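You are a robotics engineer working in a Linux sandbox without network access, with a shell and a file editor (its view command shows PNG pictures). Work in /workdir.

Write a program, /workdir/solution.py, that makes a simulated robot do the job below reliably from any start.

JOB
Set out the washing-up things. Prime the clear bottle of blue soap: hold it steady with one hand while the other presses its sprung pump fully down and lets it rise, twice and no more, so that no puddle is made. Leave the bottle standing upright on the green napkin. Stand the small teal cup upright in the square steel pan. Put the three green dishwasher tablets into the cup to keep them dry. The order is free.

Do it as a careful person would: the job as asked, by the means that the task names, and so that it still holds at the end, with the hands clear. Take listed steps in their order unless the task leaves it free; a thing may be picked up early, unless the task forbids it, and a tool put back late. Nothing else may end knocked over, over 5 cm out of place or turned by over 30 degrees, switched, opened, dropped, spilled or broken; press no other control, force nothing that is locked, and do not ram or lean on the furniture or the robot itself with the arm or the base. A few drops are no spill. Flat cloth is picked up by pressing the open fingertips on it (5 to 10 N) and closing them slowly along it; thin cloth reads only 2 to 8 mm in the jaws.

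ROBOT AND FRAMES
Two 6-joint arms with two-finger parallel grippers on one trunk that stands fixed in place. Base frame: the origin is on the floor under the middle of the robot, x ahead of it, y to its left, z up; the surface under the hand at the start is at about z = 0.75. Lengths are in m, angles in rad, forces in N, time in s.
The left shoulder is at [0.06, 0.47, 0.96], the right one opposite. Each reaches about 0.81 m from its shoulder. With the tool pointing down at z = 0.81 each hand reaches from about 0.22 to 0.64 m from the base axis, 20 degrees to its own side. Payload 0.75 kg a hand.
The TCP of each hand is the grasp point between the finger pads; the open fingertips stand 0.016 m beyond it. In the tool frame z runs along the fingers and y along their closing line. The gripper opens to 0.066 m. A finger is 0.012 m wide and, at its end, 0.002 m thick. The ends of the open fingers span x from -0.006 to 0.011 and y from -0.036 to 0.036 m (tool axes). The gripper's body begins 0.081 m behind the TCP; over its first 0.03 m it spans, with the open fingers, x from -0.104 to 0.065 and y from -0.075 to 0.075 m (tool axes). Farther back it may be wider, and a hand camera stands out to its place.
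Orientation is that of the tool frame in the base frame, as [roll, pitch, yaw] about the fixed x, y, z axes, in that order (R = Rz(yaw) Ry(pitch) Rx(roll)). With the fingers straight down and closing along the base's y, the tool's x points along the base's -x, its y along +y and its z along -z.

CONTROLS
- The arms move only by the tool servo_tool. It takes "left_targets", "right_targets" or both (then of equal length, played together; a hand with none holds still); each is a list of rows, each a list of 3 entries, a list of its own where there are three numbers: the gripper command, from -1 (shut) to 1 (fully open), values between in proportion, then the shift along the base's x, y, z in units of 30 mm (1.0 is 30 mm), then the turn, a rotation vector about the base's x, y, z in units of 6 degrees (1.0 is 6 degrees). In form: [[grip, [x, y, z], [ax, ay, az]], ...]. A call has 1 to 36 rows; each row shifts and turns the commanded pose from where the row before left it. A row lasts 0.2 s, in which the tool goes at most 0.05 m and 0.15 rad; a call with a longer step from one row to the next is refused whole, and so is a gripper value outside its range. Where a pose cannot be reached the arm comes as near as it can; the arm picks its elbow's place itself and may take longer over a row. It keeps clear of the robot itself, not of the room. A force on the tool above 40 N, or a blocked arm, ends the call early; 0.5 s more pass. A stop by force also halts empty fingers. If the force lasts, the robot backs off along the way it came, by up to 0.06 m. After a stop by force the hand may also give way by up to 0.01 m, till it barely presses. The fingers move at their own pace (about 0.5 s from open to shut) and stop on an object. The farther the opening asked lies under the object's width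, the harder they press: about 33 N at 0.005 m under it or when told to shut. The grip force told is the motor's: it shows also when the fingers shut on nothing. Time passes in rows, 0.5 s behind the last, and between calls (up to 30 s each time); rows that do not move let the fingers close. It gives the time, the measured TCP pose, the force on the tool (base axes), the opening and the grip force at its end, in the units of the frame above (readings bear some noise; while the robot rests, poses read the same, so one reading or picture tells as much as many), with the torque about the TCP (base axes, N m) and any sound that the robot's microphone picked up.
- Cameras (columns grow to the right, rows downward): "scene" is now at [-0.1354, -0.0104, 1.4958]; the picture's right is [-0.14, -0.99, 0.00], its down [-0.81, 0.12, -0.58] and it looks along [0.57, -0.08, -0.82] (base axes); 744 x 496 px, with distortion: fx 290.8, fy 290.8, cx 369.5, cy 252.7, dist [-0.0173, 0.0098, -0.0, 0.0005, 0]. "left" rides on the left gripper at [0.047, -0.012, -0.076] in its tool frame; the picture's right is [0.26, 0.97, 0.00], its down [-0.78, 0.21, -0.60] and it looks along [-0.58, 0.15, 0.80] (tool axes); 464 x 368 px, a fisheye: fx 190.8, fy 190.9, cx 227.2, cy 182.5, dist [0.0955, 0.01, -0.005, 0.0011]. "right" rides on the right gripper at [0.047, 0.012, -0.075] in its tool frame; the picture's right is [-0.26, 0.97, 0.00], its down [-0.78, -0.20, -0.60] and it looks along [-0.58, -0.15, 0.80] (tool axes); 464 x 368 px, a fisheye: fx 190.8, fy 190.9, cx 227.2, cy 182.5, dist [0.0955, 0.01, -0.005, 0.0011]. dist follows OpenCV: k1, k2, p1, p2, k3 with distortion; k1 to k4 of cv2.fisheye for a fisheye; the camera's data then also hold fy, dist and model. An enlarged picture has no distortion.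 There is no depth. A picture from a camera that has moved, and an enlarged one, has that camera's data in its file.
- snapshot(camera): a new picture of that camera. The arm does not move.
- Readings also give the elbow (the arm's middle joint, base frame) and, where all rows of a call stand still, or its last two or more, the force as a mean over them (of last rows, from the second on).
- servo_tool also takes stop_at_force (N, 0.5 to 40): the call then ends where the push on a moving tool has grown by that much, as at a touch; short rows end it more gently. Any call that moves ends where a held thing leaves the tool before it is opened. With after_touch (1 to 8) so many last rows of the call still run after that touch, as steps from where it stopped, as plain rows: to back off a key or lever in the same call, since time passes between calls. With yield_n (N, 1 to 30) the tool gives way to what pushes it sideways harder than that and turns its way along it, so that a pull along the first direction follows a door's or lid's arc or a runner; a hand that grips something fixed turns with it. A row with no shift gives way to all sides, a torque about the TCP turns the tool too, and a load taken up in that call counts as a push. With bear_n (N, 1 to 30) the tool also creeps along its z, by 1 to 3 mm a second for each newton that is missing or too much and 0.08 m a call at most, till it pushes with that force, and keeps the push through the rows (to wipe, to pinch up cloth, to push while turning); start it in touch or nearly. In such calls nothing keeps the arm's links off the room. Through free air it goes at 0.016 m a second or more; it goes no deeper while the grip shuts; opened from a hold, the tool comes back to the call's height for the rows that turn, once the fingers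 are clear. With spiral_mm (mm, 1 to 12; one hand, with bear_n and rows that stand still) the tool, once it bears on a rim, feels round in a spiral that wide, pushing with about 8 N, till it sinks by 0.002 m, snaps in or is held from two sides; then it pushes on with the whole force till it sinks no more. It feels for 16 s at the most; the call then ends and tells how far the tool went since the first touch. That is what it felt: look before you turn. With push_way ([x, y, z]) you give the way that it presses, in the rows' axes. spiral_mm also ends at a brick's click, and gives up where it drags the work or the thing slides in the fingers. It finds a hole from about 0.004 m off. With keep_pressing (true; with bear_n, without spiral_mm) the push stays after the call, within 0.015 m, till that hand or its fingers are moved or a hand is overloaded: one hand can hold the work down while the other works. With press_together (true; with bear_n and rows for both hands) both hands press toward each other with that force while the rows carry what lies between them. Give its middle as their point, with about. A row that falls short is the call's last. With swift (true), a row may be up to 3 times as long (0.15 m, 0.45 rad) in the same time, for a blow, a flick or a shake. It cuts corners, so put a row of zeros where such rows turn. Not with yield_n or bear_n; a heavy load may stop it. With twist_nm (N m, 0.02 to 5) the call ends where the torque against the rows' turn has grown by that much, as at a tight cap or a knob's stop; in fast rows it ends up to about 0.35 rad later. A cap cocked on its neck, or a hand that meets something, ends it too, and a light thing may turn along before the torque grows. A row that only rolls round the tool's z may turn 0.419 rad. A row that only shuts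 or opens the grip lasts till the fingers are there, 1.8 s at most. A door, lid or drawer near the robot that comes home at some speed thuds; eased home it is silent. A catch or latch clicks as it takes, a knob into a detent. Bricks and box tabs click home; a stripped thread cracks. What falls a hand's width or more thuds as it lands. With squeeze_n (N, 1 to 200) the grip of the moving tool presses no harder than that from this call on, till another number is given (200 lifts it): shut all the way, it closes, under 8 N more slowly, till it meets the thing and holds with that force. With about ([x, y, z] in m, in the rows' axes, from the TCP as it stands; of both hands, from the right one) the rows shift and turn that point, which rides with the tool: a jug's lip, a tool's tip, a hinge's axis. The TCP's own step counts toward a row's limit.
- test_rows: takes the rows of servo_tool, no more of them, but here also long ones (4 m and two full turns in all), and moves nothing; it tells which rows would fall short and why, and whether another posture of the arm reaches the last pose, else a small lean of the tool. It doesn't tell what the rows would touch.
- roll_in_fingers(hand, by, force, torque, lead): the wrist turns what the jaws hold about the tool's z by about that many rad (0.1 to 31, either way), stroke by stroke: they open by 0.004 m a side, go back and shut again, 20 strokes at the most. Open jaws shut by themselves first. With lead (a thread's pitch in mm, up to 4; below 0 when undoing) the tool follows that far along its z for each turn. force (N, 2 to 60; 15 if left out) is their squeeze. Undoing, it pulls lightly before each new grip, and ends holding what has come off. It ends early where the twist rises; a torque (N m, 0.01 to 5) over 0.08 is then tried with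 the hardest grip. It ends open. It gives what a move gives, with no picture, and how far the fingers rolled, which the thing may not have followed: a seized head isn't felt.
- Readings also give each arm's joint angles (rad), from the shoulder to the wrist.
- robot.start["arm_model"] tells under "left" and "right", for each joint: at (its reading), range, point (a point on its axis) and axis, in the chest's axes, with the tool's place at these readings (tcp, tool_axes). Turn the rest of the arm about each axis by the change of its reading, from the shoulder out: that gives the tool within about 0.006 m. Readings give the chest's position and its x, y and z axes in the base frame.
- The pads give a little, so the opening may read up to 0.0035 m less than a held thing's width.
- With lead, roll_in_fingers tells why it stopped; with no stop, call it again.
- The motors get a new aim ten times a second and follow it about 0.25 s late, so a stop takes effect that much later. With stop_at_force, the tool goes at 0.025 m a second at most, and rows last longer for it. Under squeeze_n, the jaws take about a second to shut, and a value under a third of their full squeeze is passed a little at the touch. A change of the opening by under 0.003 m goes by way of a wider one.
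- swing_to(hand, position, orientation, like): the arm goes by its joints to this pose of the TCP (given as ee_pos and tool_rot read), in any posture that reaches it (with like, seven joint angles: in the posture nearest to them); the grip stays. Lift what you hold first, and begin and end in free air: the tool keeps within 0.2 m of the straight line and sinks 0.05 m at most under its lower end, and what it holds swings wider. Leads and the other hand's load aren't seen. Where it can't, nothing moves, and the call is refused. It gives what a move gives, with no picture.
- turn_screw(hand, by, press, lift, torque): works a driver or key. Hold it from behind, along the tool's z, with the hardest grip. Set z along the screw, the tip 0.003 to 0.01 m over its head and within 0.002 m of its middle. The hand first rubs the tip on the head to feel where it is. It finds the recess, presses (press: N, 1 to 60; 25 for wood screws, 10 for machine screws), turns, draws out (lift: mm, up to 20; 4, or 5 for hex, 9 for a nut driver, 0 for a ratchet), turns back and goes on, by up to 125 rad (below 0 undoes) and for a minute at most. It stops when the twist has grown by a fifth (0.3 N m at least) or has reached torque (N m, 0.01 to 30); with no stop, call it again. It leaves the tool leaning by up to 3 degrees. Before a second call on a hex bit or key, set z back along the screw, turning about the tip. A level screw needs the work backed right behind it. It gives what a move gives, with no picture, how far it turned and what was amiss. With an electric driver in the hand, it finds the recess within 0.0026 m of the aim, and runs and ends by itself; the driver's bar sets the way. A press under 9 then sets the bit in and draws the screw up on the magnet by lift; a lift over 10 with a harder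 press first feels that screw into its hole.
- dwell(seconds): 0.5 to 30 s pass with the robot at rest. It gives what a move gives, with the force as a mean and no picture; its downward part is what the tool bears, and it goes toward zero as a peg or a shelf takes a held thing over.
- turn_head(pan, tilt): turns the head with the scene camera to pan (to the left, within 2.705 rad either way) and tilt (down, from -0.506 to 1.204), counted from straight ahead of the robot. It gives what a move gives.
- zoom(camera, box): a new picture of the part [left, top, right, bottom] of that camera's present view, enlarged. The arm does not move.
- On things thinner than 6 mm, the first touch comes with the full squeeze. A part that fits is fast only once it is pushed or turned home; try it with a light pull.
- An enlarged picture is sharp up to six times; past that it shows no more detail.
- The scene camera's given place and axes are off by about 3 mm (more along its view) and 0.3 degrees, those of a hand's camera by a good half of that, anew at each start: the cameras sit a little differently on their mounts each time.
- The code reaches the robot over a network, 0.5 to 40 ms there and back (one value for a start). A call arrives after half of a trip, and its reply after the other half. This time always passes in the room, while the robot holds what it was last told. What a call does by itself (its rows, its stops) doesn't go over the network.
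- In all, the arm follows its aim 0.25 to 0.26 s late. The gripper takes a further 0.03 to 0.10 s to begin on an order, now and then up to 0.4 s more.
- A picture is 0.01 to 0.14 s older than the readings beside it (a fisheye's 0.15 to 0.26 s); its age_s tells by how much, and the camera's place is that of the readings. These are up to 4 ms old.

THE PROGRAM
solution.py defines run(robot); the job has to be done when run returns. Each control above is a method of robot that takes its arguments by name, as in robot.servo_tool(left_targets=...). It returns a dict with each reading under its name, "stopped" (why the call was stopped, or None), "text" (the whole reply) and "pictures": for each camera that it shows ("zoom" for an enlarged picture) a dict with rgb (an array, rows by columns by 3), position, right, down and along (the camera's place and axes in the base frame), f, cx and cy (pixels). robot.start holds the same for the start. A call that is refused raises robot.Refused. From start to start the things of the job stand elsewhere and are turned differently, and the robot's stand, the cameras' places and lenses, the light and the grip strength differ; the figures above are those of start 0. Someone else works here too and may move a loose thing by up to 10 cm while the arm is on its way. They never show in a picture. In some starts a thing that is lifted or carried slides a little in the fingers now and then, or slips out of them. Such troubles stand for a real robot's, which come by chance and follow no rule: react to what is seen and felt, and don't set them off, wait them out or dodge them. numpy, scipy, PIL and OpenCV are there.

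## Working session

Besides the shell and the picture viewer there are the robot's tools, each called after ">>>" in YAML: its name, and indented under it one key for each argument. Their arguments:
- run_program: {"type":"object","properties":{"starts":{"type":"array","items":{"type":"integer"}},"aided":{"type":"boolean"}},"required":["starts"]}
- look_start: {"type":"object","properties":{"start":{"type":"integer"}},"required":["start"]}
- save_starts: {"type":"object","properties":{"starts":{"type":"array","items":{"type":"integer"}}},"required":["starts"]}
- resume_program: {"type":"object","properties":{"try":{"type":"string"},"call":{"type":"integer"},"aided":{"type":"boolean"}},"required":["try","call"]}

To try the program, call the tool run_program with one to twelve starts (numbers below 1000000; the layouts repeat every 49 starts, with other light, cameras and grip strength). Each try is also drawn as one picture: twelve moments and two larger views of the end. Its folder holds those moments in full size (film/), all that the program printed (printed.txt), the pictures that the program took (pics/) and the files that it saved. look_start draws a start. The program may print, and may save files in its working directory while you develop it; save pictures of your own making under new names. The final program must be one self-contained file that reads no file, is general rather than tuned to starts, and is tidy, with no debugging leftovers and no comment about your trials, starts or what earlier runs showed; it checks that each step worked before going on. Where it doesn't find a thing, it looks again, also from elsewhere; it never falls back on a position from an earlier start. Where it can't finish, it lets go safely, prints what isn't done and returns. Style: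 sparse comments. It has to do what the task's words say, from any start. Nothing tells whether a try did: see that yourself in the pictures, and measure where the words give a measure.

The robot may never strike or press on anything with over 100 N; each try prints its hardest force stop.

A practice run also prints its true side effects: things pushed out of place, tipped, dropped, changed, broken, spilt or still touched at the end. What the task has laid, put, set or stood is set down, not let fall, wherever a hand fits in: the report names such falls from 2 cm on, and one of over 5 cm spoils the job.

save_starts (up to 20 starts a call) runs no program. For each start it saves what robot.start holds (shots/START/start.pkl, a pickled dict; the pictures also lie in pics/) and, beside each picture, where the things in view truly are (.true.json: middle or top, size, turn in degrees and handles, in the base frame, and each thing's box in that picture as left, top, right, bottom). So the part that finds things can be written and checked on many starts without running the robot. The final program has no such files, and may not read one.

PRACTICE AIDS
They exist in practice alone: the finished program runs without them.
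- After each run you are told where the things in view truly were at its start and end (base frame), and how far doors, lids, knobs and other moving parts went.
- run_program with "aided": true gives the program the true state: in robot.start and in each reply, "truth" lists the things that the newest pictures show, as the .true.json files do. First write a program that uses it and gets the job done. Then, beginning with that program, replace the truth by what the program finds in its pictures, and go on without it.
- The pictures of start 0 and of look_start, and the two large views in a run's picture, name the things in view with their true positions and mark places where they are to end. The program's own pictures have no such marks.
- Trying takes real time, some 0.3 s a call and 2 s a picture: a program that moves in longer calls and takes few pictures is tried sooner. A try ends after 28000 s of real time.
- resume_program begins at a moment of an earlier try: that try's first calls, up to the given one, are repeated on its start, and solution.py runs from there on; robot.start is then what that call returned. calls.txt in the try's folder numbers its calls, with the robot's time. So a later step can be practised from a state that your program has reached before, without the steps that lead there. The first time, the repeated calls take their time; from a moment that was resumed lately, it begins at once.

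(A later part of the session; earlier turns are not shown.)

```bash
cd /workdir && cat src/d_job.py
```

```text
# ---------------------------------------------------------------- the job

Kind = namedtuple("Kind", "name shapes radius sigma widths")
BOTTLE = Kind("the bottle", [bottle_shape], 0.07, [0.01, 0.01, 0.01, 0.07, 0.07, 1e-4], (0.033, 0.046))
CUP = Kind("the cup", [cup_shape], 0.055, [0.01, 0.01, 0.01, 0.02, 0.02, 1e-4], (0.001, 0.008))
TAB = Kind("the tablet", [tablet_shape], 0.028, [0.01, 0.01, 0.01, 0.005, 0.005, 0.2], (0.012, 0.042))

REST = {side: inverse(side, np.array([0.28, -0.4 * s, 1.1]), tool(0.3 * s, np.pi / 2), 1) for side, s in MIRROR.items()}
LOOKOUT = {side: inverse(side, np.array([0.4, -0.15 * s, 1.1]), tool(0.5 * s, 1.1), 1) for side, s in MIRROR.items()}
SHOULDER_JOINT = np.eye(6)[1]
SAG = 0.008
DROP_DEPTHS = (0.017, 0.014, 0.008)
TABLET_RELAY = np.array([0.3, 0.06, TABLE + TABLET[2]])
BOTTLE_RELAY = np.array([0.36, -0.05, TABLE + COLLAR_Z])


def tablet_kind(tablet):
    size = tablet_size(tablet)
    boxes = [partial(box_shape, size, feature) for feature in ("green or white", "white")]
    return TAB._replace(shapes=TAB.shapes + boxes if size is TABLET else boxes)


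class Job:
    def __init__(self, robot):
        self.rig = Rig(robot)
        self.arms = {"left": self.rig.left, "right": self.rig.right}
        self.layout = Layout()
        self.presses = self.stowed = 0
        self.engaged = {}
        self.tablet_grip = None
        self.tries_left = {self.bottle_step: 10, self.tablet_step: 14, self.bottle_relay: 6, self.cup_step: 5}

    # Moving and looking

    def travel(self, arm, goal):
        """Swing to these joint angles, with the arm raised on the way if it would pass close to something."""
        def room(*stops):
            poses = [forward(arm.side, q) for a, b in zip(stops, stops[1:]) for q in np.linspace(a, b, 16)]
            return min(min(self.layout.room(arm.side, p, R, OPEN), p[2] - TABLE - 0.02) for p, R in poses)

        start = arm.q
        need = min(0.06, room(start, start), room(goal, goal)) - 0.006
        ways = [(start, start - first * SHOULDER_JOINT, goal - last * SHOULDER_JOINT, goal)
                for first, last in ((0, 0), (0, 0.25), (0.25, 0), (0.25, 0.25), (0, 0.5), (0.5, 0), (0.5, 0.5))]
        way = next((way for way in ways if room(*way) > need), ways[-1])
        for before, q in zip(way, way[1:]):
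            if norm(q - before) > 0.1:
                arm.swing(q)

    def clear_hands(self):
        """Let go of whatever a step has left half done, all but a tablet in the air, and park the arms."""
        if self.tablet_grip and not self.holds(self.rig.left, TAB):
            self.tablet_grip = self.rig.left.load = None
        while self.engaged:
            side, (grip, thing) = self.engaged.popitem()
            arm = self.arms[side]
            self.layout.failures.append((side, arm.R))
            if arm.load is None:
                arm.jaws(grip.width)
            arm.rise(0.01)
            arm.go(*within_reach(side, arm.p + frame(thing) @ grip.way[0], arm.R))
        for side, arm in self.arms.items():
            self.travel(arm, REST[side])

    def scene(self):
        return self.rig.enlarge("scene", self.rig.scene, WORK_AREA)

    def loose_tablets(self):
        return 3 - self.stowed - bool(self.tablet_grip)

    def missing(self):
        names = [f"the {name}" for name in THINGS if getattr(self.layout, name) is None]
        return names + ["a tablet"] * (len(self.layout.tablets) < self.loose_tablets())

    def survey(self):
        """Find the things with the scene camera, and what that misses with the hands' cameras."""
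        before, view = self.layout, self.scene()
        self.layout = layout = read_layout(view, self.loose_tablets())
        layout.failures = before.failures
        layout.clutter += [(middle, radius) for middle, radius in before.clutter
                           if not view.shows(view.project(middle + ring(radius / 2, 0))).all()]
        self.stowed = min(self.stowed, 3 - len(layout.tablets))
        for side in ("right", "left"):
            if self.missing():
                arm = self.arms[side]
                self.travel(arm, LOOKOUT[side])
                view = arm.look(np.array([0.45, arm.p[1] / 3, TABLE]), 0.33)
                complete(layout, read_layout(view, self.loose_tablets()))
                self.travel(arm, REST[side])

    def spot(self, arm, thing, kind, reach):
        view = arm.look(thing[:3], kind.radius + reach)
        for shape in kind.shapes:
            seen = locate(view, shape, thing[:6], kind.sigma, reach)
            if seen is not None:
                return seen
        raise Trouble(f"{kind.name} is not where it was")

    def check_place(self, thing, kind, tolerance):
        """A hand's camera cannot tell a small shift of the thing from the arm's own error; the scene camera can."""
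        now = settle(self.scene(), kind.shapes[0], thing, 0.05)
        if now is not None and norm(now[:2] - thing[:2]) > tolerance:
            raise Trouble(f"{kind.name} has been moved")

    def approach(self, grip, thing):
        bend = np.sign(posture(grip.side, *grip.pose(thing))[1][4])
        self.travel(self.arms[grip.side], inverse(grip.side, *grip.stage(thing, grip.way[0] + 0.012 * UP), bend))
        self.engaged[grip.side] = (grip, thing)

    def home_in(self, grip, thing, kind):
        """Come down to a grip in stages, each corrected by the hand's camera. Gives the thing as the arm reads it."""
        arm = self.arms[grip.side]
        self.approach(grip, thing)
        for i, shift in enumerate(grip.way):
            for _ in range(3):
                arm.go(*grip.stage(thing, shift), step=0.012)
                thing = self.spot(arm, thing, kind, 0.012 if i else 0.04)
                if norm((grip.stage(thing, shift)[0] - arm.p)[:2]) < 0.003 + 0.12 * norm(shift):
                    break
        arm.go(*grip.pose(thing), step=0.008)
        return thing

    def withdraw(self, grip, thing):
        for shift in grip.way[1::-1]:
            self.arms[grip.side].go(*grip.stage(thing, shift), step=0.015)
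        del self.engaged[grip.side]

    # Carrying

    def holds(self, arm, kind):
        return kind.widths[0] < arm.width < kind.widths[1]

    def check_hold(self, arm, kind):
        if not self.holds(arm, kind):
            raise Trouble(f"{kind.name} is not in the fingers")

    def take(self, grip, thing, kind):
        arm = self.arms[grip.side]
        arm.jaws(grip.width)
        seen = self.home_in(grip, thing, kind)
        arm.jaws(0.0)
        self.check_hold(arm, kind)
        return seen

    def hover(self, grip, place, lift, kind):
        arm = self.arms[grip.side]
        arm.go(*grip.stage(place, lift * UP), step=0.015, within=0.005)
        self.check_hold(arm, kind)

    def slide(self, grip):
        """How far the bottle has slid down in the fingers; nan if the hand's camera does not find it."""
        arm = self.arms[grip.side]
        tip, axes = arm.p + arm.R @ TIP, arm.R @ grip.R.T
        view = arm.look(tip - 0.025 * UP, 0.09)
        for swing in (0, 0.3, -0.3):
            lean = swing * arm.R[:, 1]
            held = np.array([*(tip - turn(lean) @ axes @ grip.offset), *lean[:2], bearing(axes[:, 0])])
            seen = locate(view, bottle_shape, held, BOTTLE.sigma, 0.03)
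            if seen is not None:
                return (tip - seen[:3]) @ frame(seen)[:, 2] - grip.offset[2]
        return np.nan

    def lower(self, grip, place, kind):
        """Bring a thing down to its place. If it slips out first, the fingers go no lower."""
        arm = self.arms[grip.side]
        slide = self.slide(grip) if kind is BOTTLE else np.nan
        if np.isfinite(slide):  # by the measured height, as a push could work the pump or ruck the napkin
            p, R = grip.pose(place, (slide + SAG) * UP)
            if arm.p[2] > p[2] + 0.006:
                arm.move(p + 0.006 * UP, R, step=0.01)
            arm.sink(p[2])
        elif not arm.empty:
            arm.move(*grip.pose(place, 0.008 * UP), step=0.01)
            if not arm.empty:
                arm.press(2, 2.6)

    def free_bottle(self, grip, place):
        """The bottle's head can catch on a rising finger, so the jaws feel whether it has come along."""
        arm = self.arms[grip.side]
        for opening in (grip.width, OPEN, OPEN):
            arm.jaws(opening)
            arm.go(*grip.stage(place, grip.way[1]), step=0.015, within=0.008)
            if arm.jaws(0.0) < 0.01:
                return
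            self.lower(grip, place, BOTTLE)
        raise Trouble("the bottle stays in the fingers")

    def set_down(self, grip, place, kind):
        arm = self.arms[grip.side]
        self.lower(grip, place, kind)
        if kind is BOTTLE:
            self.free_bottle(grip, place)
        else:
            arm.jaws(grip.width)
            arm.rise(0.008)
        self.withdraw(grip, place)

    def carry(self, plan, kind, review=None):
        """Take a thing along its places; review may choose another goal from above the planned one."""
        grip, (start, _, goal) = plan.grip, plan.places
        error = self.take(grip, start, kind) - start
        if kind in (BOTTLE, CUP) and norm(error[:2]) > 0.015:
            self.check_place(start, kind, 0.015)
        try:
            for place in plan.places:
                self.hover(grip, place + error, plan.lift, kind)
                if kind is BOTTLE and self.slide(grip) > 0.008 and self.layout.space(place, start) > BOTTLE_RADIUS:
                    goal = place  # to be taken anew from here
                    break
            if review and (other := review(grip, goal)) is not None:
                goal = other
                self.hover(grip, goal + error, plan.lift, kind)
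        except Trouble:
            arm = self.arms[grip.side]
            if not arm.empty:  # however badly it is held, put it back
                arm.move(*grip.stage(start + error, plan.lift * UP), step=0.015)
                self.set_down(grip, start + error, kind)
            raise
        self.set_down(grip, goal + error, kind)

    def follow_pan(self, grip, goal):
        layout, pan = self.layout, find_pan(self.scene())
        if pan is None or norm(pan[:2] - layout.pan[:2]) < 0.01:
            return None
        layout.pan = pan
        options = ranked((cost + grip.cost(layout, place, 0.01, layout.cup), place)
                         for cost, place in pan_places(layout) if abs(wrap(place[5] - goal[5])) < 0.8)
        if not options:
            raise Trouble("the pan has been moved")
        return options[0][1]

    # Priming

    def pump(self, holder, bottle):
        """The bottle's pose as the holding hand sees it, with the depth of the pump as a seventh number."""
        view = holder.look(bottle[:3], 0.08)
        sigma = [0.005, 0.005, 0.005, 0.03, 0.03, 1e-4, 0.01]
        fits = [fit(view, bottle_shape, [*bottle[:6], down], sigma, (14, 8, 4, 2)) for down in (0, STROKE / 2, STROKE)]
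        seen, quality = max(fits, key=lambda result: result[1])
        if quality < 0.5:
            raise Trouble("the pump is not in sight")
        return seen

    def steady(self, hold):
        """Bear on the bottle; see that both fingertips are on its shoulder and that it has kept its place."""
        holder = self.arms[hold.side]
        holder.jaws(hold.width)
        bottle = self.home_in(hold, self.layout.bottle, BOTTLE)
        holder.press(10, keep_pressing=True)
        bottle = self.pump(holder, bottle)
        for side in (-0.5, 0.5):
            x, y, z = (holder.p + holder.R @ (TIP + [0, side * holder.width, 0]) - bottle[:3]) @ frame(bottle)
            if np.hypot(x, y) > BOTTLE_RADIUS or abs(z - hold.offset[2]) > 0.003:
                raise Trouble("the bottle is not held")
        self.check_place(self.layout.bottle, BOTTLE, 0.007)
        return bottle

    def prime(self, hold, push):
        holder, presser = self.arms[hold.side], self.arms[push.side]
        presser.jaws(0.0)
        held = self.steady(hold)
        top = held[6]
        bottle = self.home_in(push, self.layout.bottle, BOTTLE)
        while True:
            self.presses += 1
            for force in (17, 22, 27):
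                presser.press(force, keep_pressing=True)
                held = self.pump(holder, held)
                if held[6] - top > STROKE - 0.001:
                    break
            if held[6] - top < 0.7 * STROKE:
                self.presses -= 1
                raise Trouble("the pump did not go down")
            presser.rise(STROKE + 0.015)
            held = self.pump(holder, held)
            if held[6] - top > 0.003:
                raise Trouble("the pump did not rise")
            if self.presses == 2:
                break
            bottle = self.spot(presser, bottle, BOTTLE, 0.012)
            presser.go(*push.pose(bottle), step=0.008)
        self.withdraw(push, bottle)
        self.travel(presser, REST[push.side])
        holder.rise(0.01)
        self.withdraw(hold, held)

    # Tablets

    def fetch(self, grip, tablet, drop):
        seen = self.take(grip, tablet, tablet_kind(tablet))
        self.layout.tablets = [other for other in self.layout.tablets if other is not tablet]
        p, R = grip.pose(tablet)
        self.tablet_grip, self.rig.left.load = grip, (box_shape(tablet_size(tablet), None, tablet)[0].points - p) @ R
        self.hover(grip, seen, 0.06, TAB)
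        self.deliver(drop)

    def deliver(self, drop):
        """Release the tablet inside the cup; the jaws open only a little, as wider ones would wedge there."""
        arm = self.rig.left
        cup = self.home_in(drop, self.layout.cup, CUP)
        self.check_hold(arm, TAB)
        for _ in range(3):
            arm.jaws(arm.width + 0.0055)
            arm.jaws(0.006)
            if not self.holds(arm, TAB):
                break
            arm.rise(0.006)
        else:
            raise Trouble("the tablet stays in the fingers")
        self.tablet_grip = arm.load = None
        self.stowed += 1
        self.withdraw(drop, cup)

    def lay_down(self):
        grip, layout = self.tablet_grip, self.layout
        options = ranked((cost + grip.cost(layout, place, 0.01), place)
                         for cost, place in halfway_places(layout, None, TABLET_RELAY, 0.05))
        if not options:
            raise Trouble("there is no room for the tablet")
        place = options[0][1]
        self.approach(grip, place)
        self.set_down(grip, place + pose(0.012 * UP), TAB)
        self.tablet_grip = self.rig.left.load = None

    # Choosing the next step

    def bottle_to_do(self):
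        layout = self.layout
        if layout.bottle is None or layout.napkin is None:
            return False
        return self.presses < 2 or layout.on_napkin(layout.bottle) < 0.075

    def bottle_step(self):
        layout = self.layout
        if not self.bottle_to_do():
            return None
        if self.presses < 2 and layout.ready_to_prime():
            _, hold, push = plan_priming(layout)
            if hold:
                return partial(self.prime, hold, push)
        plan = plan_bottle(layout, priming_places(layout) if self.presses < 2 else napkin_places(layout))
        return plan and partial(self.carry, plan, BOTTLE)

    def bottle_relay(self):
        """Where one grip cannot bring the bottle to its place, it first goes where it is easier to take."""
        layout = self.layout
        if not self.bottle_to_do() or not self.tries_left[self.bottle_step]:
            return None
        places = [(cost, place) for cost, place in halfway_places(layout, layout.bottle, BOTTLE_RELAY, 0.06)
                  if norm(place[:2] - layout.bottle[:2]) > 0.025]
        plan = plan_bottle(layout, places) or plan_bottle(layout, places, LOADED_REACH)
        return plan and partial(self.carry, plan, BOTTLE)

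    def tablet_step(self):
        layout, drop = self.layout, None
        if layout.cup is not None:
            _, drop = next(dropping_grips(layout, DROP_DEPTHS[min(self.stowed, 2)]), (None, None))
        if not drop:
            return None
        if self.tablet_grip:
            return partial(self.deliver, drop)
        options = ranked((cost, grip, tablet) for tablet in layout.tablets
                         for cost, grip in islice(tablet_grips(layout, tablet, ["left"], (0, 2)), 1))
        if options:
            return partial(self.fetch, *options[0][1:], drop)
        for off_middle, tablet in product((0.0, 0.22), layout.tablets):
            places = halfway_places(layout, tablet, at_height(TABLET_RELAY, tablet[2]), 0.05)
            grips = tablet_grips(layout, tablet, self.arms, range(4), off_middle)
            plan = plan_carry(layout, tablet, grips, places, partial(over_the_pan, tablet))
            if plan:
                return partial(self.carry, plan, tablet_kind(tablet))
        return None

    def cup_step(self):
        layout = self.layout
        if layout.cup is None or layout.pan is None or layout.in_pan(layout.cup):
            return None
        plan = plan_carry(layout, layout.cup, cup_grips(layout), pan_places(layout), partial(over_the_pan, layout.cup))
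        return plan and partial(self.carry, plan, CUP, self.follow_pan)

    def next_step(self):
        for choose in [self.tablet_step] if self.tablet_grip else self.tries_left:
            step = self.tries_left[choose] and choose()
            if step:
                self.tries_left[choose] -= 1
                return step
        return self.tablet_grip and self.lay_down

    def undone(self):
        layout = self.layout
        stands = layout.bottle is not None and layout.on_napkin(layout.bottle) > 0.05
        checks = {f"the pump was pressed {self.presses} of 2 times": self.presses == 2,
                  "the bottle does not stand on the napkin": stands,
                  f"{self.stowed} of 3 tablets are in the cup": self.stowed == 3,
                  "the cup does not stand in the pan": layout.cup is not None and layout.in_pan(layout.cup)}
        lost = [f"{name} was not found" for name in self.missing()]
        return [text for text, done in checks.items() if not done] + lost

    def run(self):
        for attempt in range(50):
            try:
                self.clear_hands()
                if attempt == 0:
                    for arm in self.arms.values():
                        arm.find_mount()
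                self.survey()
                step = self.next_step()
                if not step:
                    break
                step()
            except Trouble as trouble:
                print(f"Looking again: {trouble}.")
        undone = self.undone()
        print("Not done: " + "; ".join(undone) + "." if undone else "Done.")


def run(robot):
    Job(robot).run()
```

```bash
cd /workdir && cat src/b_plan.py
```

```text
# ---------------------------------------------------------------- planning

def block(low, high):
    axes = [np.linspace(a, b, int((b - a) / 0.02) + 2) for a, b in zip(low, high)]
    return np.stack(np.meshgrid(*axes), -1).reshape(-1, 3)


# Near full stretch the joints' friction reads as a large force, the more so under a load.
REACH, LOADED_REACH, EASY_REACH = 0.592, 0.575, 0.555
NAPKIN_GAP = 0.002
THINGS = ("bottle", "cup", "pan", "napkin")
HAND_BODY = np.vstack([block([-0.022, -0.075, -0.111], [0.022, 0.075, -0.081]),
                       block([-0.104, -0.025, -0.111], [-0.03, 0.025, -0.081]),
                       block([-0.125, -0.035, -0.2], [0.035, 0.035, -0.125]),
                       block([0.03, -0.027, -0.095], [0.065, 0.027, -0.06])])


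@lru_cache(maxsize=None)
def fingers(width):
    return np.vstack([finger(width, sign, *np.arange(0, 0.09, 0.007)) for sign in (1, -1)])


def hand(p, R, width=OPEN):
    return np.vstack([fingers(round(width, 3)), HAND_BODY]) @ R.T + p


def forearm(side, p, R):
    q = inverse(side, p, R, 1)
    back = -about(2, MIRROR[side] * q[0]) @ about(1, q[1] + q[2]) @ UP
    return p - HAND * R[:, 2] + np.outer(np.linspace(0, FOREARM, 11), back)


def posture(side, p, R, limit=REACH):
    """How hard a pose is to hold, and the easiest joint angles for it; None when out of reach."""
    reach, options = stretch(side, p, R), []
    for bend in (1, -1) if reach < limit else ():
        q = inverse(side, p, R, bend)
        margin = min(*(q - JOINT_LOW), *(JOINT_HIGH - q), abs(q[4]) - 0.25)
        if margin > 0.02:
            cramp = 3 * max(0, 0.5 - margin) + 30 * max(0, 0.12 - margin)
            options.append((max(0, reach - 0.53) / 0.02 + cramp + 0.05 * norm(q[3:]), q))
    return min(options, key=lambda option: option[0], default=None)


def outward(side, p):
    return bearing(p[:3] - SHOULDER[side])


def within_reach(side, p, R, limit=REACH):
    while stretch(side, p, R) > limit and norm((p - SHOULDER[side])[:2]) > 0.3:
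        p = p - 0.001 * level(outward(side, p))
    return p, R


def post_gap(points, centre, radius, top):
    return np.maximum(np.hypot(*(points[:, :2] - centre[:2]).T) - radius, points[:, 2] - top)


def nozzle_gap(points, bottle, down=0.0):
    x, y, z = ((points - bottle[:3]) @ about(2, bottle[5])).T
    return np.sqrt((x - np.clip(x, 0.02, 0.058)) ** 2 + y ** 2 + (z - np.clip(z, 0.038 - down, 0.038)) ** 2) - 0.0055


class Layout:
    """Poses of the things, None for one that is not in sight, and the attitudes of hands that have failed."""

    def __init__(self):
        self.bottle = self.cup = self.pan = self.napkin = None
        self.tablets, self.clutter, self.failures = [], [], []

    def clearance(self, points, skip=None):
        """The least distance from the points to the robot's own deck and to all things but one."""
        gaps = [np.maximum(points[:, 0] - 0.15, points[:, 2] - 0.835)]
        gaps += [post_gap(points, middle, radius, TABLE + 0.01) for middle, radius in self.clutter]
        if self.bottle is not None and self.bottle is not skip:
            gaps += [post_gap(points, self.bottle, BOTTLE_RADIUS, self.bottle[2] + BOTTLE_TOP),
                     post_gap(points, self.bottle, 0.021, self.bottle[2] + PUMP_TOP), nozzle_gap(points, self.bottle)]
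        if self.cup is not None and self.cup is not skip:
            gaps.append(post_gap(points, self.cup, CUP_RADIUS, self.cup[2]))
        if self.pan is not None:
            inside = np.abs((points - self.pan[:3]) @ about(2, self.pan[5]))[:, :2].max(1)
            gaps.append(np.maximum(np.abs(inside - PAN_HALF + 0.008) - 0.008, points[:, 2] - self.pan[2]))
        for tablet in self.tablets:
            if tablet is not skip:
                local = (points - tablet[:3]) @ about(2, tablet[5])
                gaps.append(np.maximum((np.abs(local[:, :2]) - tablet_size(tablet)[:2] / 2).max(1), local[:, 2]))
        return min(gap.min() for gap in gaps)

    def room(self, side, p, R, width, skip=None):
        """Clearance of a hand and its forearm; only the fingers may come near the table."""
        return min(self.clearance(hand(p, R, width), skip), self.clearance(forearm(side, p, R), skip) - 0.04,
                   (HAND_BODY @ R[2]).min() + p[2] - TABLE - 0.006)

    def passable(self, side, stops, width, skip):
        """Whether a hand can go straight from pose to pose, within its joints' ranges and clear of things."""
        start = posture(side, *stops[0])
        if start is None:
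            return False
        q = start[1]
        for (p0, R0), (p1, R1) in zip(stops, stops[1:]):
            spin = turn_of(R1 @ R0.T)
            count = int(max(norm(p1 - p0) / 0.025, norm(spin) / 0.15)) + 1
            for t in np.arange(1, count + 1) / count:
                p, R = p0 + t * (p1 - p0), turn(t * spin) @ R0
                q, before = inverse(side, p, R, np.sign(q[4])), q
                if (stretch(side, p, R) > 0.597 or np.abs(q - before).max() > 0.7 or abs(q[4]) < 0.2
                        or (q < JOINT_LOW).any() or (q > JOINT_HIGH).any()
                        or self.room(side, p, R, width, skip) < 0.002):
                    return False
        return True

    def in_pan(self, p):
        return self.pan is not None and inset(self.pan, PAN_HALF, p) > 0

    def on_napkin(self, p):
        return -np.inf if self.napkin is None else inset(self.napkin, NAPKIN_HALF, p)

    def space(self, p, skip):
        """How far round a place on the table nothing stands or lies."""
        return self.clearance(at_height(p, TABLE)[None], skip)

    def ready_to_prime(self):
        """The soap will land on bare napkin, while the bottle is off the cloth, which would ruck up under a push."""
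        drip = self.bottle[:3] + SPOUT * level(self.bottle[5])
        return (min(self.on_napkin(drip), self.space(drip, self.bottle)) > 0.012
                and self.on_napkin(self.bottle) < 0.01 - BOTTLE_RADIUS)


def inset(square, half, p):
    return half - np.abs((p[:3] - square[:3]) @ about(2, square[5]))[:2].max()


def grid(middle, half, step):
    steps = np.arange(-half, half + 1e-6, step)
    return [np.array([middle[0] + x, middle[1] + y, middle[2]]) for x, y in product(steps, steps)]


def from_above(*heights):
    return tuple(height * UP for height in heights)


class Grip(namedtuple("Grip", "side R offset width way reach", defaults=[REACH])):
    """In a thing's own axes: a hand's attitude, the place of its fingertips and the stages of its way there."""

    def pose(self, thing, shift=0.0):
        axes = frame(thing)
        return thing[:3] + axes @ (self.offset + shift - self.R @ TIP), axes @ self.R

    def stage(self, thing, shift):
        limit = np.clip(stretch(self.side, *self.pose(thing)), 0.56, 0.596)
        return within_reach(self.side, *self.pose(thing, shift), limit)

    def cost(self, layout, thing, margin, skip=None):
        """Strain and tightness of this grip, infinite if it cannot be had."""
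        p, R = self.pose(thing)
        strain = posture(self.side, p, R, self.reach)
        room = layout.room(self.side, p, R, self.width, thing if skip is None else skip) if strain else -1
        if room < margin:
            return np.inf
        failures = sum(side == self.side and norm(R - tried) < 0.5 for side, tried in layout.failures)
        return strain[0] + 100 * max(0, 0.02 - room) + failures

    def approachable(self, layout, thing):
        stops = [self.pose(thing)] + [self.stage(thing, shift) for shift in self.way[::-1]]
        return layout.passable(self.side, stops, self.width, thing)

    def nozzle_gap(self, shifts, width, down=0.0):
        return min(nozzle_gap(hand(*self.pose(np.zeros(6), shift), width), np.zeros(6), down).min() for shift in shifts)


def ranked(options):
    """The options whose first entry, the cost, is finite, cheapest first."""
    return sorted((option for option in options if np.isfinite(option[0])), key=lambda option: option[0])


def workable(layout, thing, options):
    return ((cost, grip) for cost, grip in ranked(options) if grip.approachable(layout, thing))


def holding_grips(layout, side):
    """The bottle is wider than the jaws, so the open fingers steady it by bearing on both sides of its shoulder."""
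    bottle, options = layout.bottle, []
    for aside in range(-65, 66, 5):
        azimuth = outward(side, bottle) - bottle[5] + aside * DEG
        back = -level(azimuth)
        way = (0.07 * back + 0.05 * UP, 0.02 * back + 0.025 * UP, 0.004 * back + 0.009 * UP)
        grip = Grip(side, tool(azimuth, 27 * DEG, np.pi), (BOTTLE_TOP + 0.006) * UP + 0.008 * back, 0.06, way)
        gap = grip.nozzle_gap((0.006 * back, -0.008 * back, *way[1:]), grip.width, STROKE)
        if gap > 0.004:
            cost = grip.cost(layout, bottle, 0.012) + abs(abs(aside) - 25) * DEG + 300 * max(0, 0.012 - gap)
            options.append((cost, grip))
    return workable(layout, bottle, options)


def pushing_grips(layout, side):
    """The shut fingertips on the middle of the pump."""
    bottle, options = layout.bottle, []
    for aside, pitch in product(range(-45, 46, 15), (35, 45, 55, 65)):
        R = tool(outward(side, bottle) - bottle[5] + aside * DEG, pitch * DEG)
        grip = Grip(side, R, (PUMP_TOP + 0.008) * UP, 0.0, from_above(0.065, 0.032, 0.013))
        if grip.nozzle_gap([0.0], 0.0) > 0.004:
            options.append((grip.cost(layout, bottle, 0.012) + (abs(aside) + 2 * abs(pitch - 55)) * DEG, grip))
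    return workable(layout, bottle, options)


def plan_priming(layout):
    """The cost and the grips of the best pair of hands that keep apart."""
    bottle, pairs = layout.bottle, [(np.inf, None, None)]
    for holder, presser in (("right", "left"), ("left", "right")):
        holds = [(cost, hold, cKDTree(hand(*hold.pose(bottle), hold.width)))
                 for cost, hold in holding_grips(layout, holder)]
        for push_cost, push in pushing_grips(layout, presser) if holds else ():
            points = hand(*push.pose(bottle, -0.01 * UP), 0.0)
            for cost, hold, body in holds:
                apart = body.query(points[points[:, 2] > bottle[2] + 0.065])[0].min()
                if apart > 0.028:
                    pairs.append((cost + push_cost + 100 * max(0, 0.05 - apart), hold, push))
    return min(pairs, key=lambda pair: pair[0])


def bottle_grips(layout, side, reach):
    """The fingers take the pump's head from two sides, their tips so low that they cannot work the pump."""
    bottle, options = layout.bottle, []
    for azimuth, pitch in product(np.radians(range(0, 360, 10)), np.radians(range(30, 151, 10))):
        height = BOTTLE_TOP + 0.005 + 0.005 * abs(np.cos(pitch))
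        offset = height * UP + (0.033 - height) / np.tan(pitch) * level(azimuth)
        grip = Grip(side, tool(azimuth, pitch), offset, 0.06, from_above(0.085, 0.05, 0.025, 0.01), reach)
        cost = grip.cost(layout, bottle, 0.012) + 1.5 * abs(pitch - 80 * DEG)
        if np.isfinite(cost):
            p, R = grip.pose(bottle)
            gap = min(grip.nozzle_gap([0.0], 0.038), grip.nozzle_gap([0.0], 0.05),
                      grip.nozzle_gap(from_above(0, 0.012, 0.024), grip.width))
            if gap > 0.004 and layout.clearance(HAND_BODY @ R.T + p) > 0.01:
                options.append((cost + 300 * max(0, 0.012 - gap), grip))
    return workable(layout, bottle, options)


def tablet_grips(layout, tablet, sides, quarters, off_middle=0.0):
    """Grips across a tablet's width (even quarters) or length, if need be a little askew or toward its near end."""
    options, size, tips = [], tablet_size(tablet), (-45, *range(-40, 41, 10), 45)
    for side, quarter, askew, tip, gap in product(sides, quarters, (0, 10, -10, 20, -20), tips, (0.018, 0.012)):
        R, depth = tool((90 * quarter + askew) * DEG, (90 + tip) * DEG), size[2] / 2 - 0.001
        width = size[1 - quarter % 2] + gap + 0.004 * bool(askew)
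        offset = off_middle * np.sign(tip) * size * level(90 * quarter * DEG) - depth * UP
        grip = Grip(side, R, offset, width, from_above(*(depth + np.array([0.078, 0.038, 0.02, 0.006]))))
        cost = grip.cost(layout, tablet, 0.001 if off_middle else 0.004)
        options.append((cost + 0.04 * abs(tip) + 0.15 * abs(askew) + (gap < 0.015), grip))
    return workable(layout, tablet, options)


def dropping_grips(layout, depth):
    """The left hand's fingertips, with a tablet between them, this deep in the cup."""
    way, options = from_above(*(depth + np.array([0.065, 0.04, 0.022, 0.004]))), []
    for angle, tip in product(range(0, 360, 20), (0, -10, -20)):
        grip = Grip("left", tool(angle * DEG, (90 + tip) * DEG), -depth * UP, TABLET[1], way)
        options.append((grip.cost(layout, layout.cup, 0.012) + 0.1 * abs(tip), grip))
    return workable(layout, layout.cup, options)


def cup_grips(layout):
    """One finger inside the cup and one outside."""
    options = []
    for angle, tip, inner in product(range(0, 360, 20), (0, 10, -10, 20, -20, 30), (1, -1)):
        offset = inner * (CUP_RADIUS - 0.002) * level((angle + 90) * DEG) - 0.014 * UP
        R = tool(angle * DEG, (90 + tip) * DEG)
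        grip = Grip("left", R, offset, 0.02, from_above(0.08, 0.045, 0.022), LOADED_REACH)
        options.append((grip.cost(layout, layout.cup, 0.01) + 0.075 * abs(tip), grip))
    return workable(layout, layout.cup, options)


def room_round(layout, p):
    """How far round a point, at its height, there is nothing but the bottle."""
    for radius in np.arange(0.03, 0.065, 0.002):
        if layout.clearance(ring(radius, 0) + p, layout.bottle) < 0.001:
            return radius
    return 0.065


def bottle_way(layout, goal):
    """The bottle's shortest low way to the goal: how high to lift it, and a place to pass."""
    start, goal = at_height(layout.bottle, TABLE), at_height(goal, TABLE)
    sideways = level(bearing(goal - start) + np.pi / 2)
    vias = [start + share * (goal - start) + aside * sideways
            for aside in (0, 0.03, -0.03, 0.06, -0.06, 0.1, -0.1) for share in (0.5, 0.25, 0.0, -0.15)]
    for lift in (0.025, 0.04):
        low = (lift - 0.02) * UP
        need = min(BOTTLE_RADIUS + 0.02, room_round(layout, start + low) - 0.002)
        for via in vias:
            way = np.vstack([np.linspace(start, via, 12), np.linspace(via, goal, 20)])
            if all(room_round(layout, p + low) > need for p in way):
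                return lift, via
    return CUP_HEIGHT + 0.02, vias[0]


def priming_places(layout):
    """Poses for the bottle beside the napkin, in reach of both arms, with the nozzle over the cloth."""
    places, trial = [], copy(layout)
    for quarter, along in product(range(4), np.arange(-0.125, 0.126, 0.025)):
        yaw = layout.napkin[5] + quarter * np.pi / 2
        p = layout.napkin[:3] - (NAPKIN_HALF + BOTTLE_RADIUS + NAPKIN_GAP) * level(yaw) + along * level(yaw + np.pi / 2)
        trial.bottle = pose(at_height(p, TABLE + COLLAR_Z), yaw)
        if norm((p - SHOULDER["left"])[:2]) < 0.78 and layout.space(p, layout.bottle) > BOTTLE_RADIUS + 0.015 \
                and layout.space(p + SPOUT * level(yaw), layout.bottle) > 0.025:
            places.append((0.5 * plan_priming(trial)[0] + 20 * max(0, abs(along) - 0.1), trial.bottle))
    return ranked(places)


def any_turn(places):
    return [(cost, pose(p, yaw)) for cost, p in places for yaw in np.radians(range(0, 360, 20))]


def napkin_places(layout):
    middle = at_height(layout.napkin, TABLE + COLLAR_Z)
    places = [(30 * norm(p - middle), p) for p in grid(middle, 0.06, 0.02)
              if layout.on_napkin(p) > 0.095 and layout.space(p, layout.bottle) > BOTTLE_RADIUS + 0.015]
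    return any_turn(ranked(places)[:9])


def halfway_places(layout, thing, middle, radius):
    """Free places near a point, off the napkin if possible, for handing a thing on or taking a new grip."""
    places = [(20 * norm(p - middle) + 3 * (layout.on_napkin(p) > 0.015 - radius), p) for p in grid(middle, 0.12, 0.03)
              if not layout.in_pan(p) and layout.space(p, thing) > radius]
    return any_turn(ranked(places)[:5])


def pan_places(layout):
    middle = at_height(layout.pan, TABLE + 0.004 + CUP_HEIGHT)
    return any_turn((25 * gap, middle - gap * level(outward("left", middle))) for gap in (0, 0.015, 0.03, 0.045))


Carry = namedtuple("Carry", "cost grip lift places")


def plan_carry(layout, thing, grips, goals, way):
    """The cheapest way to take the thing to one of the goals; way(goal) gives the lift and the places to pass."""
    options, ways = [], {}
    for (grip_cost, grip), (goal_cost, goal) in product(islice(grips, 120), goals):
        angle = wrap(goal[5] - thing[5])
        strain = posture(grip.side, *grip.pose(goal), grip.reach)
        if strain:
            options.append((grip_cost + goal_cost + strain[0] + 0.5 * abs(angle), grip, goal, angle))
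    for cost, grip, goal, angle in ranked(options)[:300]:
        if np.isfinite(grip.cost(layout, goal, 0.006, thing)):
            if tuple(goal[:2]) not in ways:
                ways[tuple(goal[:2])] = way(goal)
            lift, via = ways[tuple(goal[:2])]
            places = [thing, pose(at_height(via, goal[2]), thing[5] + angle / 2), goal]
            stops = [grip.pose(thing)] + [grip.stage(place, lift * UP) for place in places]
            if layout.passable(grip.side, stops, grip.width, thing):
                return Carry(cost, grip, lift, places)
    return None


def plan_bottle(layout, goals, reach=EASY_REACH):
    carries = (plan_carry(layout, layout.bottle, bottle_grips(layout, side, reach), goals, partial(bottle_way, layout))
               for side in ("right", "left"))
    return min(filter(None, carries), key=lambda carry: carry.cost, default=None)


def over_the_pan(thing, goal):
    return PAN_HEIGHT + 0.018, (thing[:3] + goal[:3]) / 2
```

```bash
cd /workdir && cat src/c_see.py; cat dev/build.sh; cat dev/rel_base.py; cat dev/only_bottle.py; cat dev/hooked.py; tail -40 solution.py
```

```text
# ---------------------------------------------------------------- finding the things

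CELL = 0.002
CELLS = np.moveaxis(np.mgrid[0.17:0.8:CELL, -0.54:0.5:CELL, 0:1][..., 0], 0, -1)
WORK_AREA = np.array([[x, y, TABLE] for x in (0.19, 0.8) for y in (-0.47, 0.45)])
STANDING = [0.01, 0.01, 0.001, 1e-4, 1e-4, 0.1]
WOOD = np.array([1.25, 1, 0.88], np.float32)


def balance(view):
    """Take out the colour cast, going by the wood of the table."""
    uv = view.project(CELLS[::8, ::8].reshape(-1, 3) + TABLE * UP)
    x, y = uv[view.shows(uv)].astype(int).T
    colours = view.rgb[y, x]
    redness = colours[:, 0] / (colours.sum(1) + 30)
    wood = np.median(colours[redness > np.median(redness)], 0)
    view.rgb *= WOOD * wood[1] / wood


def hsv(view):
    return cv2.split(cv2.cvtColor(cv2.GaussianBlur(view.rgb, (0, 0), 0.7), cv2.COLOR_RGB2HSV))


def tinted(view, low, high, least):
    hue, saturation, _ = hsv(view)
    return (hue > low) & (hue < high) & (saturation > least)


def top_view(view, mask, z):
    """A mask of the picture as seen from straight above, true for what lies at the height z."""
    uv = view.project(CELLS.reshape(-1, 3) + z * UP).reshape(len(CELLS), -1, 2)
    return cv2.remap(np.float32(mask & ~view.hidden), np.float32(uv), None, cv2.INTER_LINEAR)


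def best_patch(view, mask, z, half_length, half_width, rim=1):
    """Score and pose of the rectangle at the height z, or of its rim, that the mask fills best and no farther."""
    plan, best = top_view(view, mask, z), (0, None)
    span = int(1.5 * half_length / CELL) + 8
    x, y = np.mgrid[-span:span + 1, -span:span + 1] * CELL
    for yaw in np.radians(range(0, 90 if half_length == half_width else 180, 4)):
        c, s = np.cos(yaw), np.sin(yaw)
        beyond = np.maximum(np.abs(c * x + s * y) - half_length, np.abs(c * y - s * x) - half_width)
        inside, border = (beyond < 0) & (beyond > -rim), (beyond > 0.003) & (beyond < 0.012)
        score = cv2.filter2D(plan, -1, inside / inside.sum() - border / border.sum(), borderType=cv2.BORDER_CONSTANT)
        if score.max() > best[0]:
            best = (score.max(), pose(CELLS.reshape(-1, 3)[score.argmax()] + z * UP, yaw))
    return best


def settle(view, shape, x, reach):
    """Fit a thing that stands upright at a known height; None if too little of its outline shows."""
    shifted = view.project(x[:3] + search(view, shape(x), reach)[0])
    x, quality = fit(view, shape, pose(view.on_plane(shifted, x[2])[0], x[5]), STANDING, (6, 4, 3, 2))
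    return pose(x[:3], x[5]) if quality > 0.4 else None


def nozzle_yaw(view, bottle):
    white, yaws, scores = view.feature("white"), np.radians(range(360)), []
    for yaw in yaws:
        axis = bottle[:3] + np.outer(np.linspace(0.036, 0.057, 12), level(yaw)) + 0.038 * UP
        aside = np.cross(level(yaw), axis[0] - view.position)
        aside *= 0.0075 / norm(aside)
        middle, *sides = (sample(white, view.project(axis + k * aside)) for k in (0, 1, -1))
        scores.append(np.sort(middle)[1] + sum(np.clip(middle - side, -0.1, 0.1).mean() for side in sides))
    return yaws[gaussian_filter1d(scores, 2, mode="wrap").argmax()]


def find_bottle(view):
    score, x = best_patch(view, tinted(view, 215, 265, 0.25), TABLE + 0.035, 0.04, 0.04)
    bottle = settle(view, bottle_shape, pose(at_height(x, TABLE + COLLAR_Z)), 0.035) if score > 0.2 else None
    return None if bottle is None else pose(bottle[:3], nozzle_yaw(view, bottle))


def find_cup(view):
    score, x = best_patch(view, tinted(view, 155, 200, 0.4), TABLE + CUP_HEIGHT / 2, 0.035, 0.035)
    return settle(view, cup_shape, pose(at_height(x, TABLE + CUP_HEIGHT)), 0.025) if score > 0.3 else None


def find_pan(view):
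    white = view.feature("white")
    shiny = white > cv2.GaussianBlur(white, (0, 0), 8) + 0.05
    score, x = best_patch(view, shiny, TABLE + PAN_HEIGHT, PAN_HALF, PAN_HALF, rim=0.007)
    return settle(view, pan_shape, x, 0.01) if score > 0.3 else None


def find_napkin(view):
    """A rucked napkin has no square outline; the square that covers it best stands for it."""
    score, x = best_patch(view, tinted(view, 85, 160, 0.15), TABLE, NAPKIN_HALF, NAPKIN_HALF)
    if score < 0.4:
        return None
    exact = settle(view, napkin_shape, x, 0.01)
    return x if exact is None else exact


def hide_thing(view, parts):
    for part in parts:
        view.hide(part.points)


def hide_tablet(view, tablet):
    view.hidden |= view.covered(box_shape(tablet_size(tablet), None, tablet)[0].points, 1)


def upset_tablet(view, layers, near):
    """Try a tablet's green and white layers in all the ways it can lie; its pose, unless green side up fits best."""
    uv, span, best = view.project(near)[0], int(view.pixels(0.028, near)), (-np.inf,)
    seen = np.dstack([cv2.getRectSubPix(np.float32(np.where(view.hidden, 0.5, layer)), (3 * span + 1,) * 2, uv)
                      for layer in layers])
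    for size, sign, yaw in product(TABLET_SIZES, (1, -1), np.radians(range(0, 180, 10))):
        R, across, usual = about(2, yaw), np.eye(3)[size.argmin()], size is TABLET and sign == 1
        middle, drawn = at_height(near, TABLE + size[2] / 2), np.zeros((2 * span + 1, 2 * span + 1, 2), np.float32)
        offset = view.project(middle)[0] - span
        corners = np.array(list(product((-0.5, 0.5), repeat=3))) * size * (1 - across / 2)
        for side in sorted((sign, -sign), key=lambda side: side * (view.position - middle) @ R @ across):
            layer = view.project(middle + (corners + side * size * across / 4) @ R.T) - offset
            cv2.fillConvexPoly(drawn, cv2.convexHull(np.int32(16 * layer)), (1, 0) if side == sign else (0, 1), shift=4)
        _, overlap, _, (x, y) = cv2.minMaxLoc(cv2.matchTemplate(seen, drawn, cv2.TM_CCORR))
        gain = (2 * overlap - drawn.sum()) * (1 + 0.15 * usual)
        if gain > best[0]:
            shares = (seen[y:y + len(drawn), x:x + len(drawn)] * drawn).sum((0, 1)) / (drawn.sum((0, 1)) + 1)
            top = at_height(view.on_plane(uv + (x, y) - span / 2, middle[2])[0], TABLE + size[2])
            best = (gain, None if usual or shares.min() < 0.6 else pose(top, yaw))
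    return best[1]


def find_tablets(view, layout, expected):
    """Tablets are green on top, lighter than the napkin, and white below; one that fell may lie on any side."""
    _, saturation, value = hsv(view)
    green = tinted(view, 85, 160, 0.08)
    napkin = np.zeros_like(green) if layout.napkin is None else view.covered(napkin_shape(layout.napkin)[0].points)
    cloth = np.percentile(value[napkin & green], 90) if (napkin & green).sum() > 500 else 100
    green &= ~napkin | (value > 1.1 * cloth)
    paleness = np.uint8(np.clip(view.rgb.min(2), 0, 255))
    white = ~green & (saturation < 0.2) & (paleness > 1.15 * cv2.medianBlur(paleness, 61) + 6)
    tablets = []
    for mask, most, clearly_green in ((green & (value > 0.77 * cloth), 3, True), (green | white, expected, False)):
        for _ in range(5):
            score, tablet = best_patch(view, mask, TABLE + TABLET[2], *TABLET[:2] / 2)
            if score < 0.5 or len(tablets) >= most:
                break
            upset = upset_tablet(view, (green, white), tablet[:3])
            if upset is not None or clearly_green:
                tablets.append(tablet if upset is None else upset)
                hide_tablet(view, tablets[-1])
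            mask &= ~view.covered(tablet_shape(tablet)[0].points, 1)
    return tablets


def find_clutter(view, napkin):
    """Middle and radius of whatever else lies on the napkin; a thin streak is only a fold."""
    within = np.abs((CELLS + TABLE * UP - napkin[:3]) @ frame(napkin)).max(2) < NAPKIN_HALF - 0.008
    other = within & (top_view(view, ~tinted(view, 85, 160, 0.15), TABLE) > 0.8)
    count, labels = cv2.connectedComponents(cv2.dilate(np.uint8(other), np.ones((7, 7))))
    spots = [np.float32(CELLS[other & (labels == label), :2]) for label in range(1, count)]
    circles = [(*cv2.minEnclosingCircle(spot), len(spot)) for spot in spots if len(spot) > 20]
    return [(at_height(middle, TABLE), radius + 0.01) for middle, radius, cells in circles
            if cells > 0.5 * (radius / CELL) ** 2]


def read_layout(view, loose_tablets):
    layout = Layout()
    balance(view)
    layout.bottle, layout.cup = find_bottle(view), find_cup(view)
    if layout.bottle is not None:
        hide_thing(view, bottle_shape(layout.bottle) + placed([Part(drum(BOTTLE_RADIUS, -COLLAR_Z, 0))], layout.bottle))
    if layout.cup is not None:
        hide_thing(view, cup_shape(layout.cup))
    layout.pan, layout.napkin = find_pan(view), find_napkin(view)
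    layout.tablets = find_tablets(view, layout, loose_tablets)
    for tablet in layout.tablets:
        hide_thing(view, box_shape(tablet_size(tablet), None, tablet))
    if layout.napkin is not None:
        layout.clutter = find_clutter(view, layout.napkin)
    return layout


def complete(layout, other):
    """Add what only a hand's camera has seen, shifted as the nearest thing that both layouts share."""
    shared = [(getattr(layout, name), getattr(other, name)) for name in THINGS]
    shared = [(known, seen) for known, seen in shared if known is not None and seen is not None]

    def shifted(x):
        known, seen = min(shared, key=lambda pair: norm(pair[1][:2] - x[:2]), default=(x, x))
        return x + pose(at_height(known - seen, 0))

    for name in THINGS:
        if getattr(layout, name) is None and getattr(other, name) is not None:
            setattr(layout, name, shifted(getattr(other, name)))
    for tablet in map(shifted, other.tablets):
        if all(norm(tablet[:2] - known[:2]) > 0.04 for known in layout.tablets):
            layout.tablets.append(tablet)
cd /workdir
case $1 in
trace) cat src/a_core.py src/b_plan.py src/c_see.py src/d_job.py dev/dbg.py dev/trace.py > solution.py;;
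final) cat src/a_core.py src/b_plan.py src/c_see.py src/d_job.py > solution.py;;
esac
python -c "import ast; ast.parse(open('solution.py').read())"


def setup(robot):
    start = dict(robot.start); start['pictures'] = {}
    for cam in ('scene', 'left', 'right'):
        start['pictures'][cam] = robot.snapshot(camera=cam)['pictures'][cam]
    class Proxy:
        def __getattr__(s, n): return start if n == 'start' else getattr(robot, n)
    job = Job(Proxy()); job.rig.right.opening = 0.0
    return job
PICS = []
def state(job, name, pic=True, side='right'):
    arm = job.arms[side]
    view = arm.look(arm.p + arm.R @ TIP - 0.02 * UP, 0.08)
    T = {t['name']: t for t in job.rig.now.get('truth', [])}
    b, pu = T.get('hand soap bottle'), T.get('hand soap pump')
    print(name, 'p', mm(arm.p), 'w', mm(arm.width), 'F', arm.read('force'), b and ('bot', b['centre'], b['foot_top_z'], b.get('tilt')), pu and (pu['centre'], round(pu['now'] * 1e3, 1)))
    if pic:
        PICS.append(cv2.putText(cv2.resize(np.uint8(view.rgb[:, :, ::-1]), (400, 360)), name, (5, 20), 0, 0.7, (0, 255, 255), 2))
        ims = PICS + [PICS[0] * 0] * (-len(PICS) % 3)
        cv2.imwrite('seq.png', np.vstack([np.hstack(ims[i:i + 3]) for i in range(0, len(ims), 3)]))

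_run0 = Job.run
def _run(self):
    self.presses = 2
    for k in (self.tablet_step, self.cup_step): self.tries_left[k] = 0
    self.undone = lambda: []
    _run0(self)
Job.run = _run
_sink0 = Arm.sink
def _sink(self, z):
    p0, n0 = self.p[2], _LAST['n']; _sink0(self, z)
    T = {t['name']: t for t in self.rig.now.get('truth', [])}
    b = T.get('hand soap bottle')
    if b: print('SINK from %.1f to %.1f in %d foot %.0f tilt %s' % ((p0 - z) * 1e3, (self.p[2] - z) * 1e3, _LAST['n'] - n0, b['foot_top_z'][0] * 1e3, b.get('tilt')), self.side, np.round(np.array(b['centre'][:2]) * 1e3))
Arm.sink = _sink

PRESSES, STOWED = 2, 0
def run(robot):
    start = dict(robot.dwell(seconds=0.5)); start['pictures'] = {}
    for cam in ('scene', 'left', 'right'):
        start['pictures'][cam] = robot.snapshot(camera=cam)['pictures'][cam]
    class Proxy:
        def __getattr__(s, n): return start if n == 'start' else getattr(robot, n)
    job = Job(Proxy()); arm = job.rig.right; arm.opening = 0.06
    place = pose([0.572, -0.212, TABLE + COLLAR_Z], 79 * DEG)
    pitch = np.arcsin(-arm.R[2, 2]); R = frame(place).T @ arm.R
    height = BOTTLE_TOP + 0.005 + 0.005 * abs(np.cos(pitch))
    grip = Grip('right', R, height * UP + (0.033 - height) / np.tan(pitch) * level(bearing(R[:, 2])), 0.06, from_above(0.085, 0.05, 0.025, 0.01))
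    place[:3] += arm.p - grip.pose(place, 0.05 * UP)[0]
    job.engaged['right'] = (grip, place)
    print('width', arm.jaws(0.0), _tr(True))
    job.set_down(grip, place, BOTTLE)
    print(open('trace.txt').read()[:1800])
        f = getattr(Job, name)
        def g(self, *a, **k):
            more = f'{a[1].name} {a[0].grip.side} lift {a[0].lift} to {mm(a[0].places[2][:2])} turn {(a[0].places[2][5] - a[0].places[0][5]) / DEG:.0f}' if name == 'carry' else ''
            log(name.upper(), 't=%.0f' % self.rig.now['time'], 'call', _LAST['n'], more); return f(self, *a, **k)
        setattr(Job, name, g)
    _before(_n)

_settle = settle
def settle(view, shape, x, reach):
    r = _settle(view, shape, x, reach)
    if reach == 0.05: log('  PLACE', _nm(shape), None if r is None else mm(r[:2] - x[:2]))
    return r
_wrap(Job, 'slide', lambda s, r, a, k, t0: log('  SLIDE', mm(r), 'c%d' % _LAST['n'], 'z', mm(s.arms[a[0].side].p[2]), 'w', mm(s.arms[a[0].side].width), '|', _tr()))


def setup(robot):
    start = dict(robot.start); start['pictures'] = {}
    for cam in ('scene', 'left', 'right'):
        start['pictures'][cam] = robot.snapshot(camera=cam)['pictures'][cam]
    class Proxy:
        def __getattr__(s, n): return start if n == 'start' else getattr(robot, n)
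    job = Job(Proxy()); job.rig.right.opening = 0.0
    return job
PICS = []
def state(job, name, pic=True, side='right'):
    arm = job.arms[side]
    view = arm.look(arm.p + arm.R @ TIP - 0.02 * UP, 0.08)
    T = {t['name']: t for t in job.rig.now.get('truth', [])}
    b, pu = T.get('hand soap bottle'), T.get('hand soap pump')
    print(name, 'p', mm(arm.p), 'w', mm(arm.width), 'F', arm.read('force'), b and ('bot', b['centre'], b['foot_top_z'], b.get('tilt')), pu and (pu['centre'], round(pu['now'] * 1e3, 1)))
    if pic:
        PICS.append(cv2.putText(cv2.resize(np.uint8(view.rgb[:, :, ::-1]), (400, 360)), name, (5, 20), 0, 0.7, (0, 255, 255), 2))
        ims = PICS + [PICS[0] * 0] * (-len(PICS) % 3)
        cv2.imwrite('seq.png', np.vstack([np.hstack(ims[i:i + 3]) for i in range(0, len(ims), 3)]))
def run(robot):
    job = setup(robot); arm = job.rig.right; arm.opening = 0.06
    state(job, 'open')
    job.rig.call('dwell', seconds=1.0); state(job, 'wait')
    for i in range(4):
        arm.move(arm.p + 0.012 * UP); state(job, 'up%d' % i)
```

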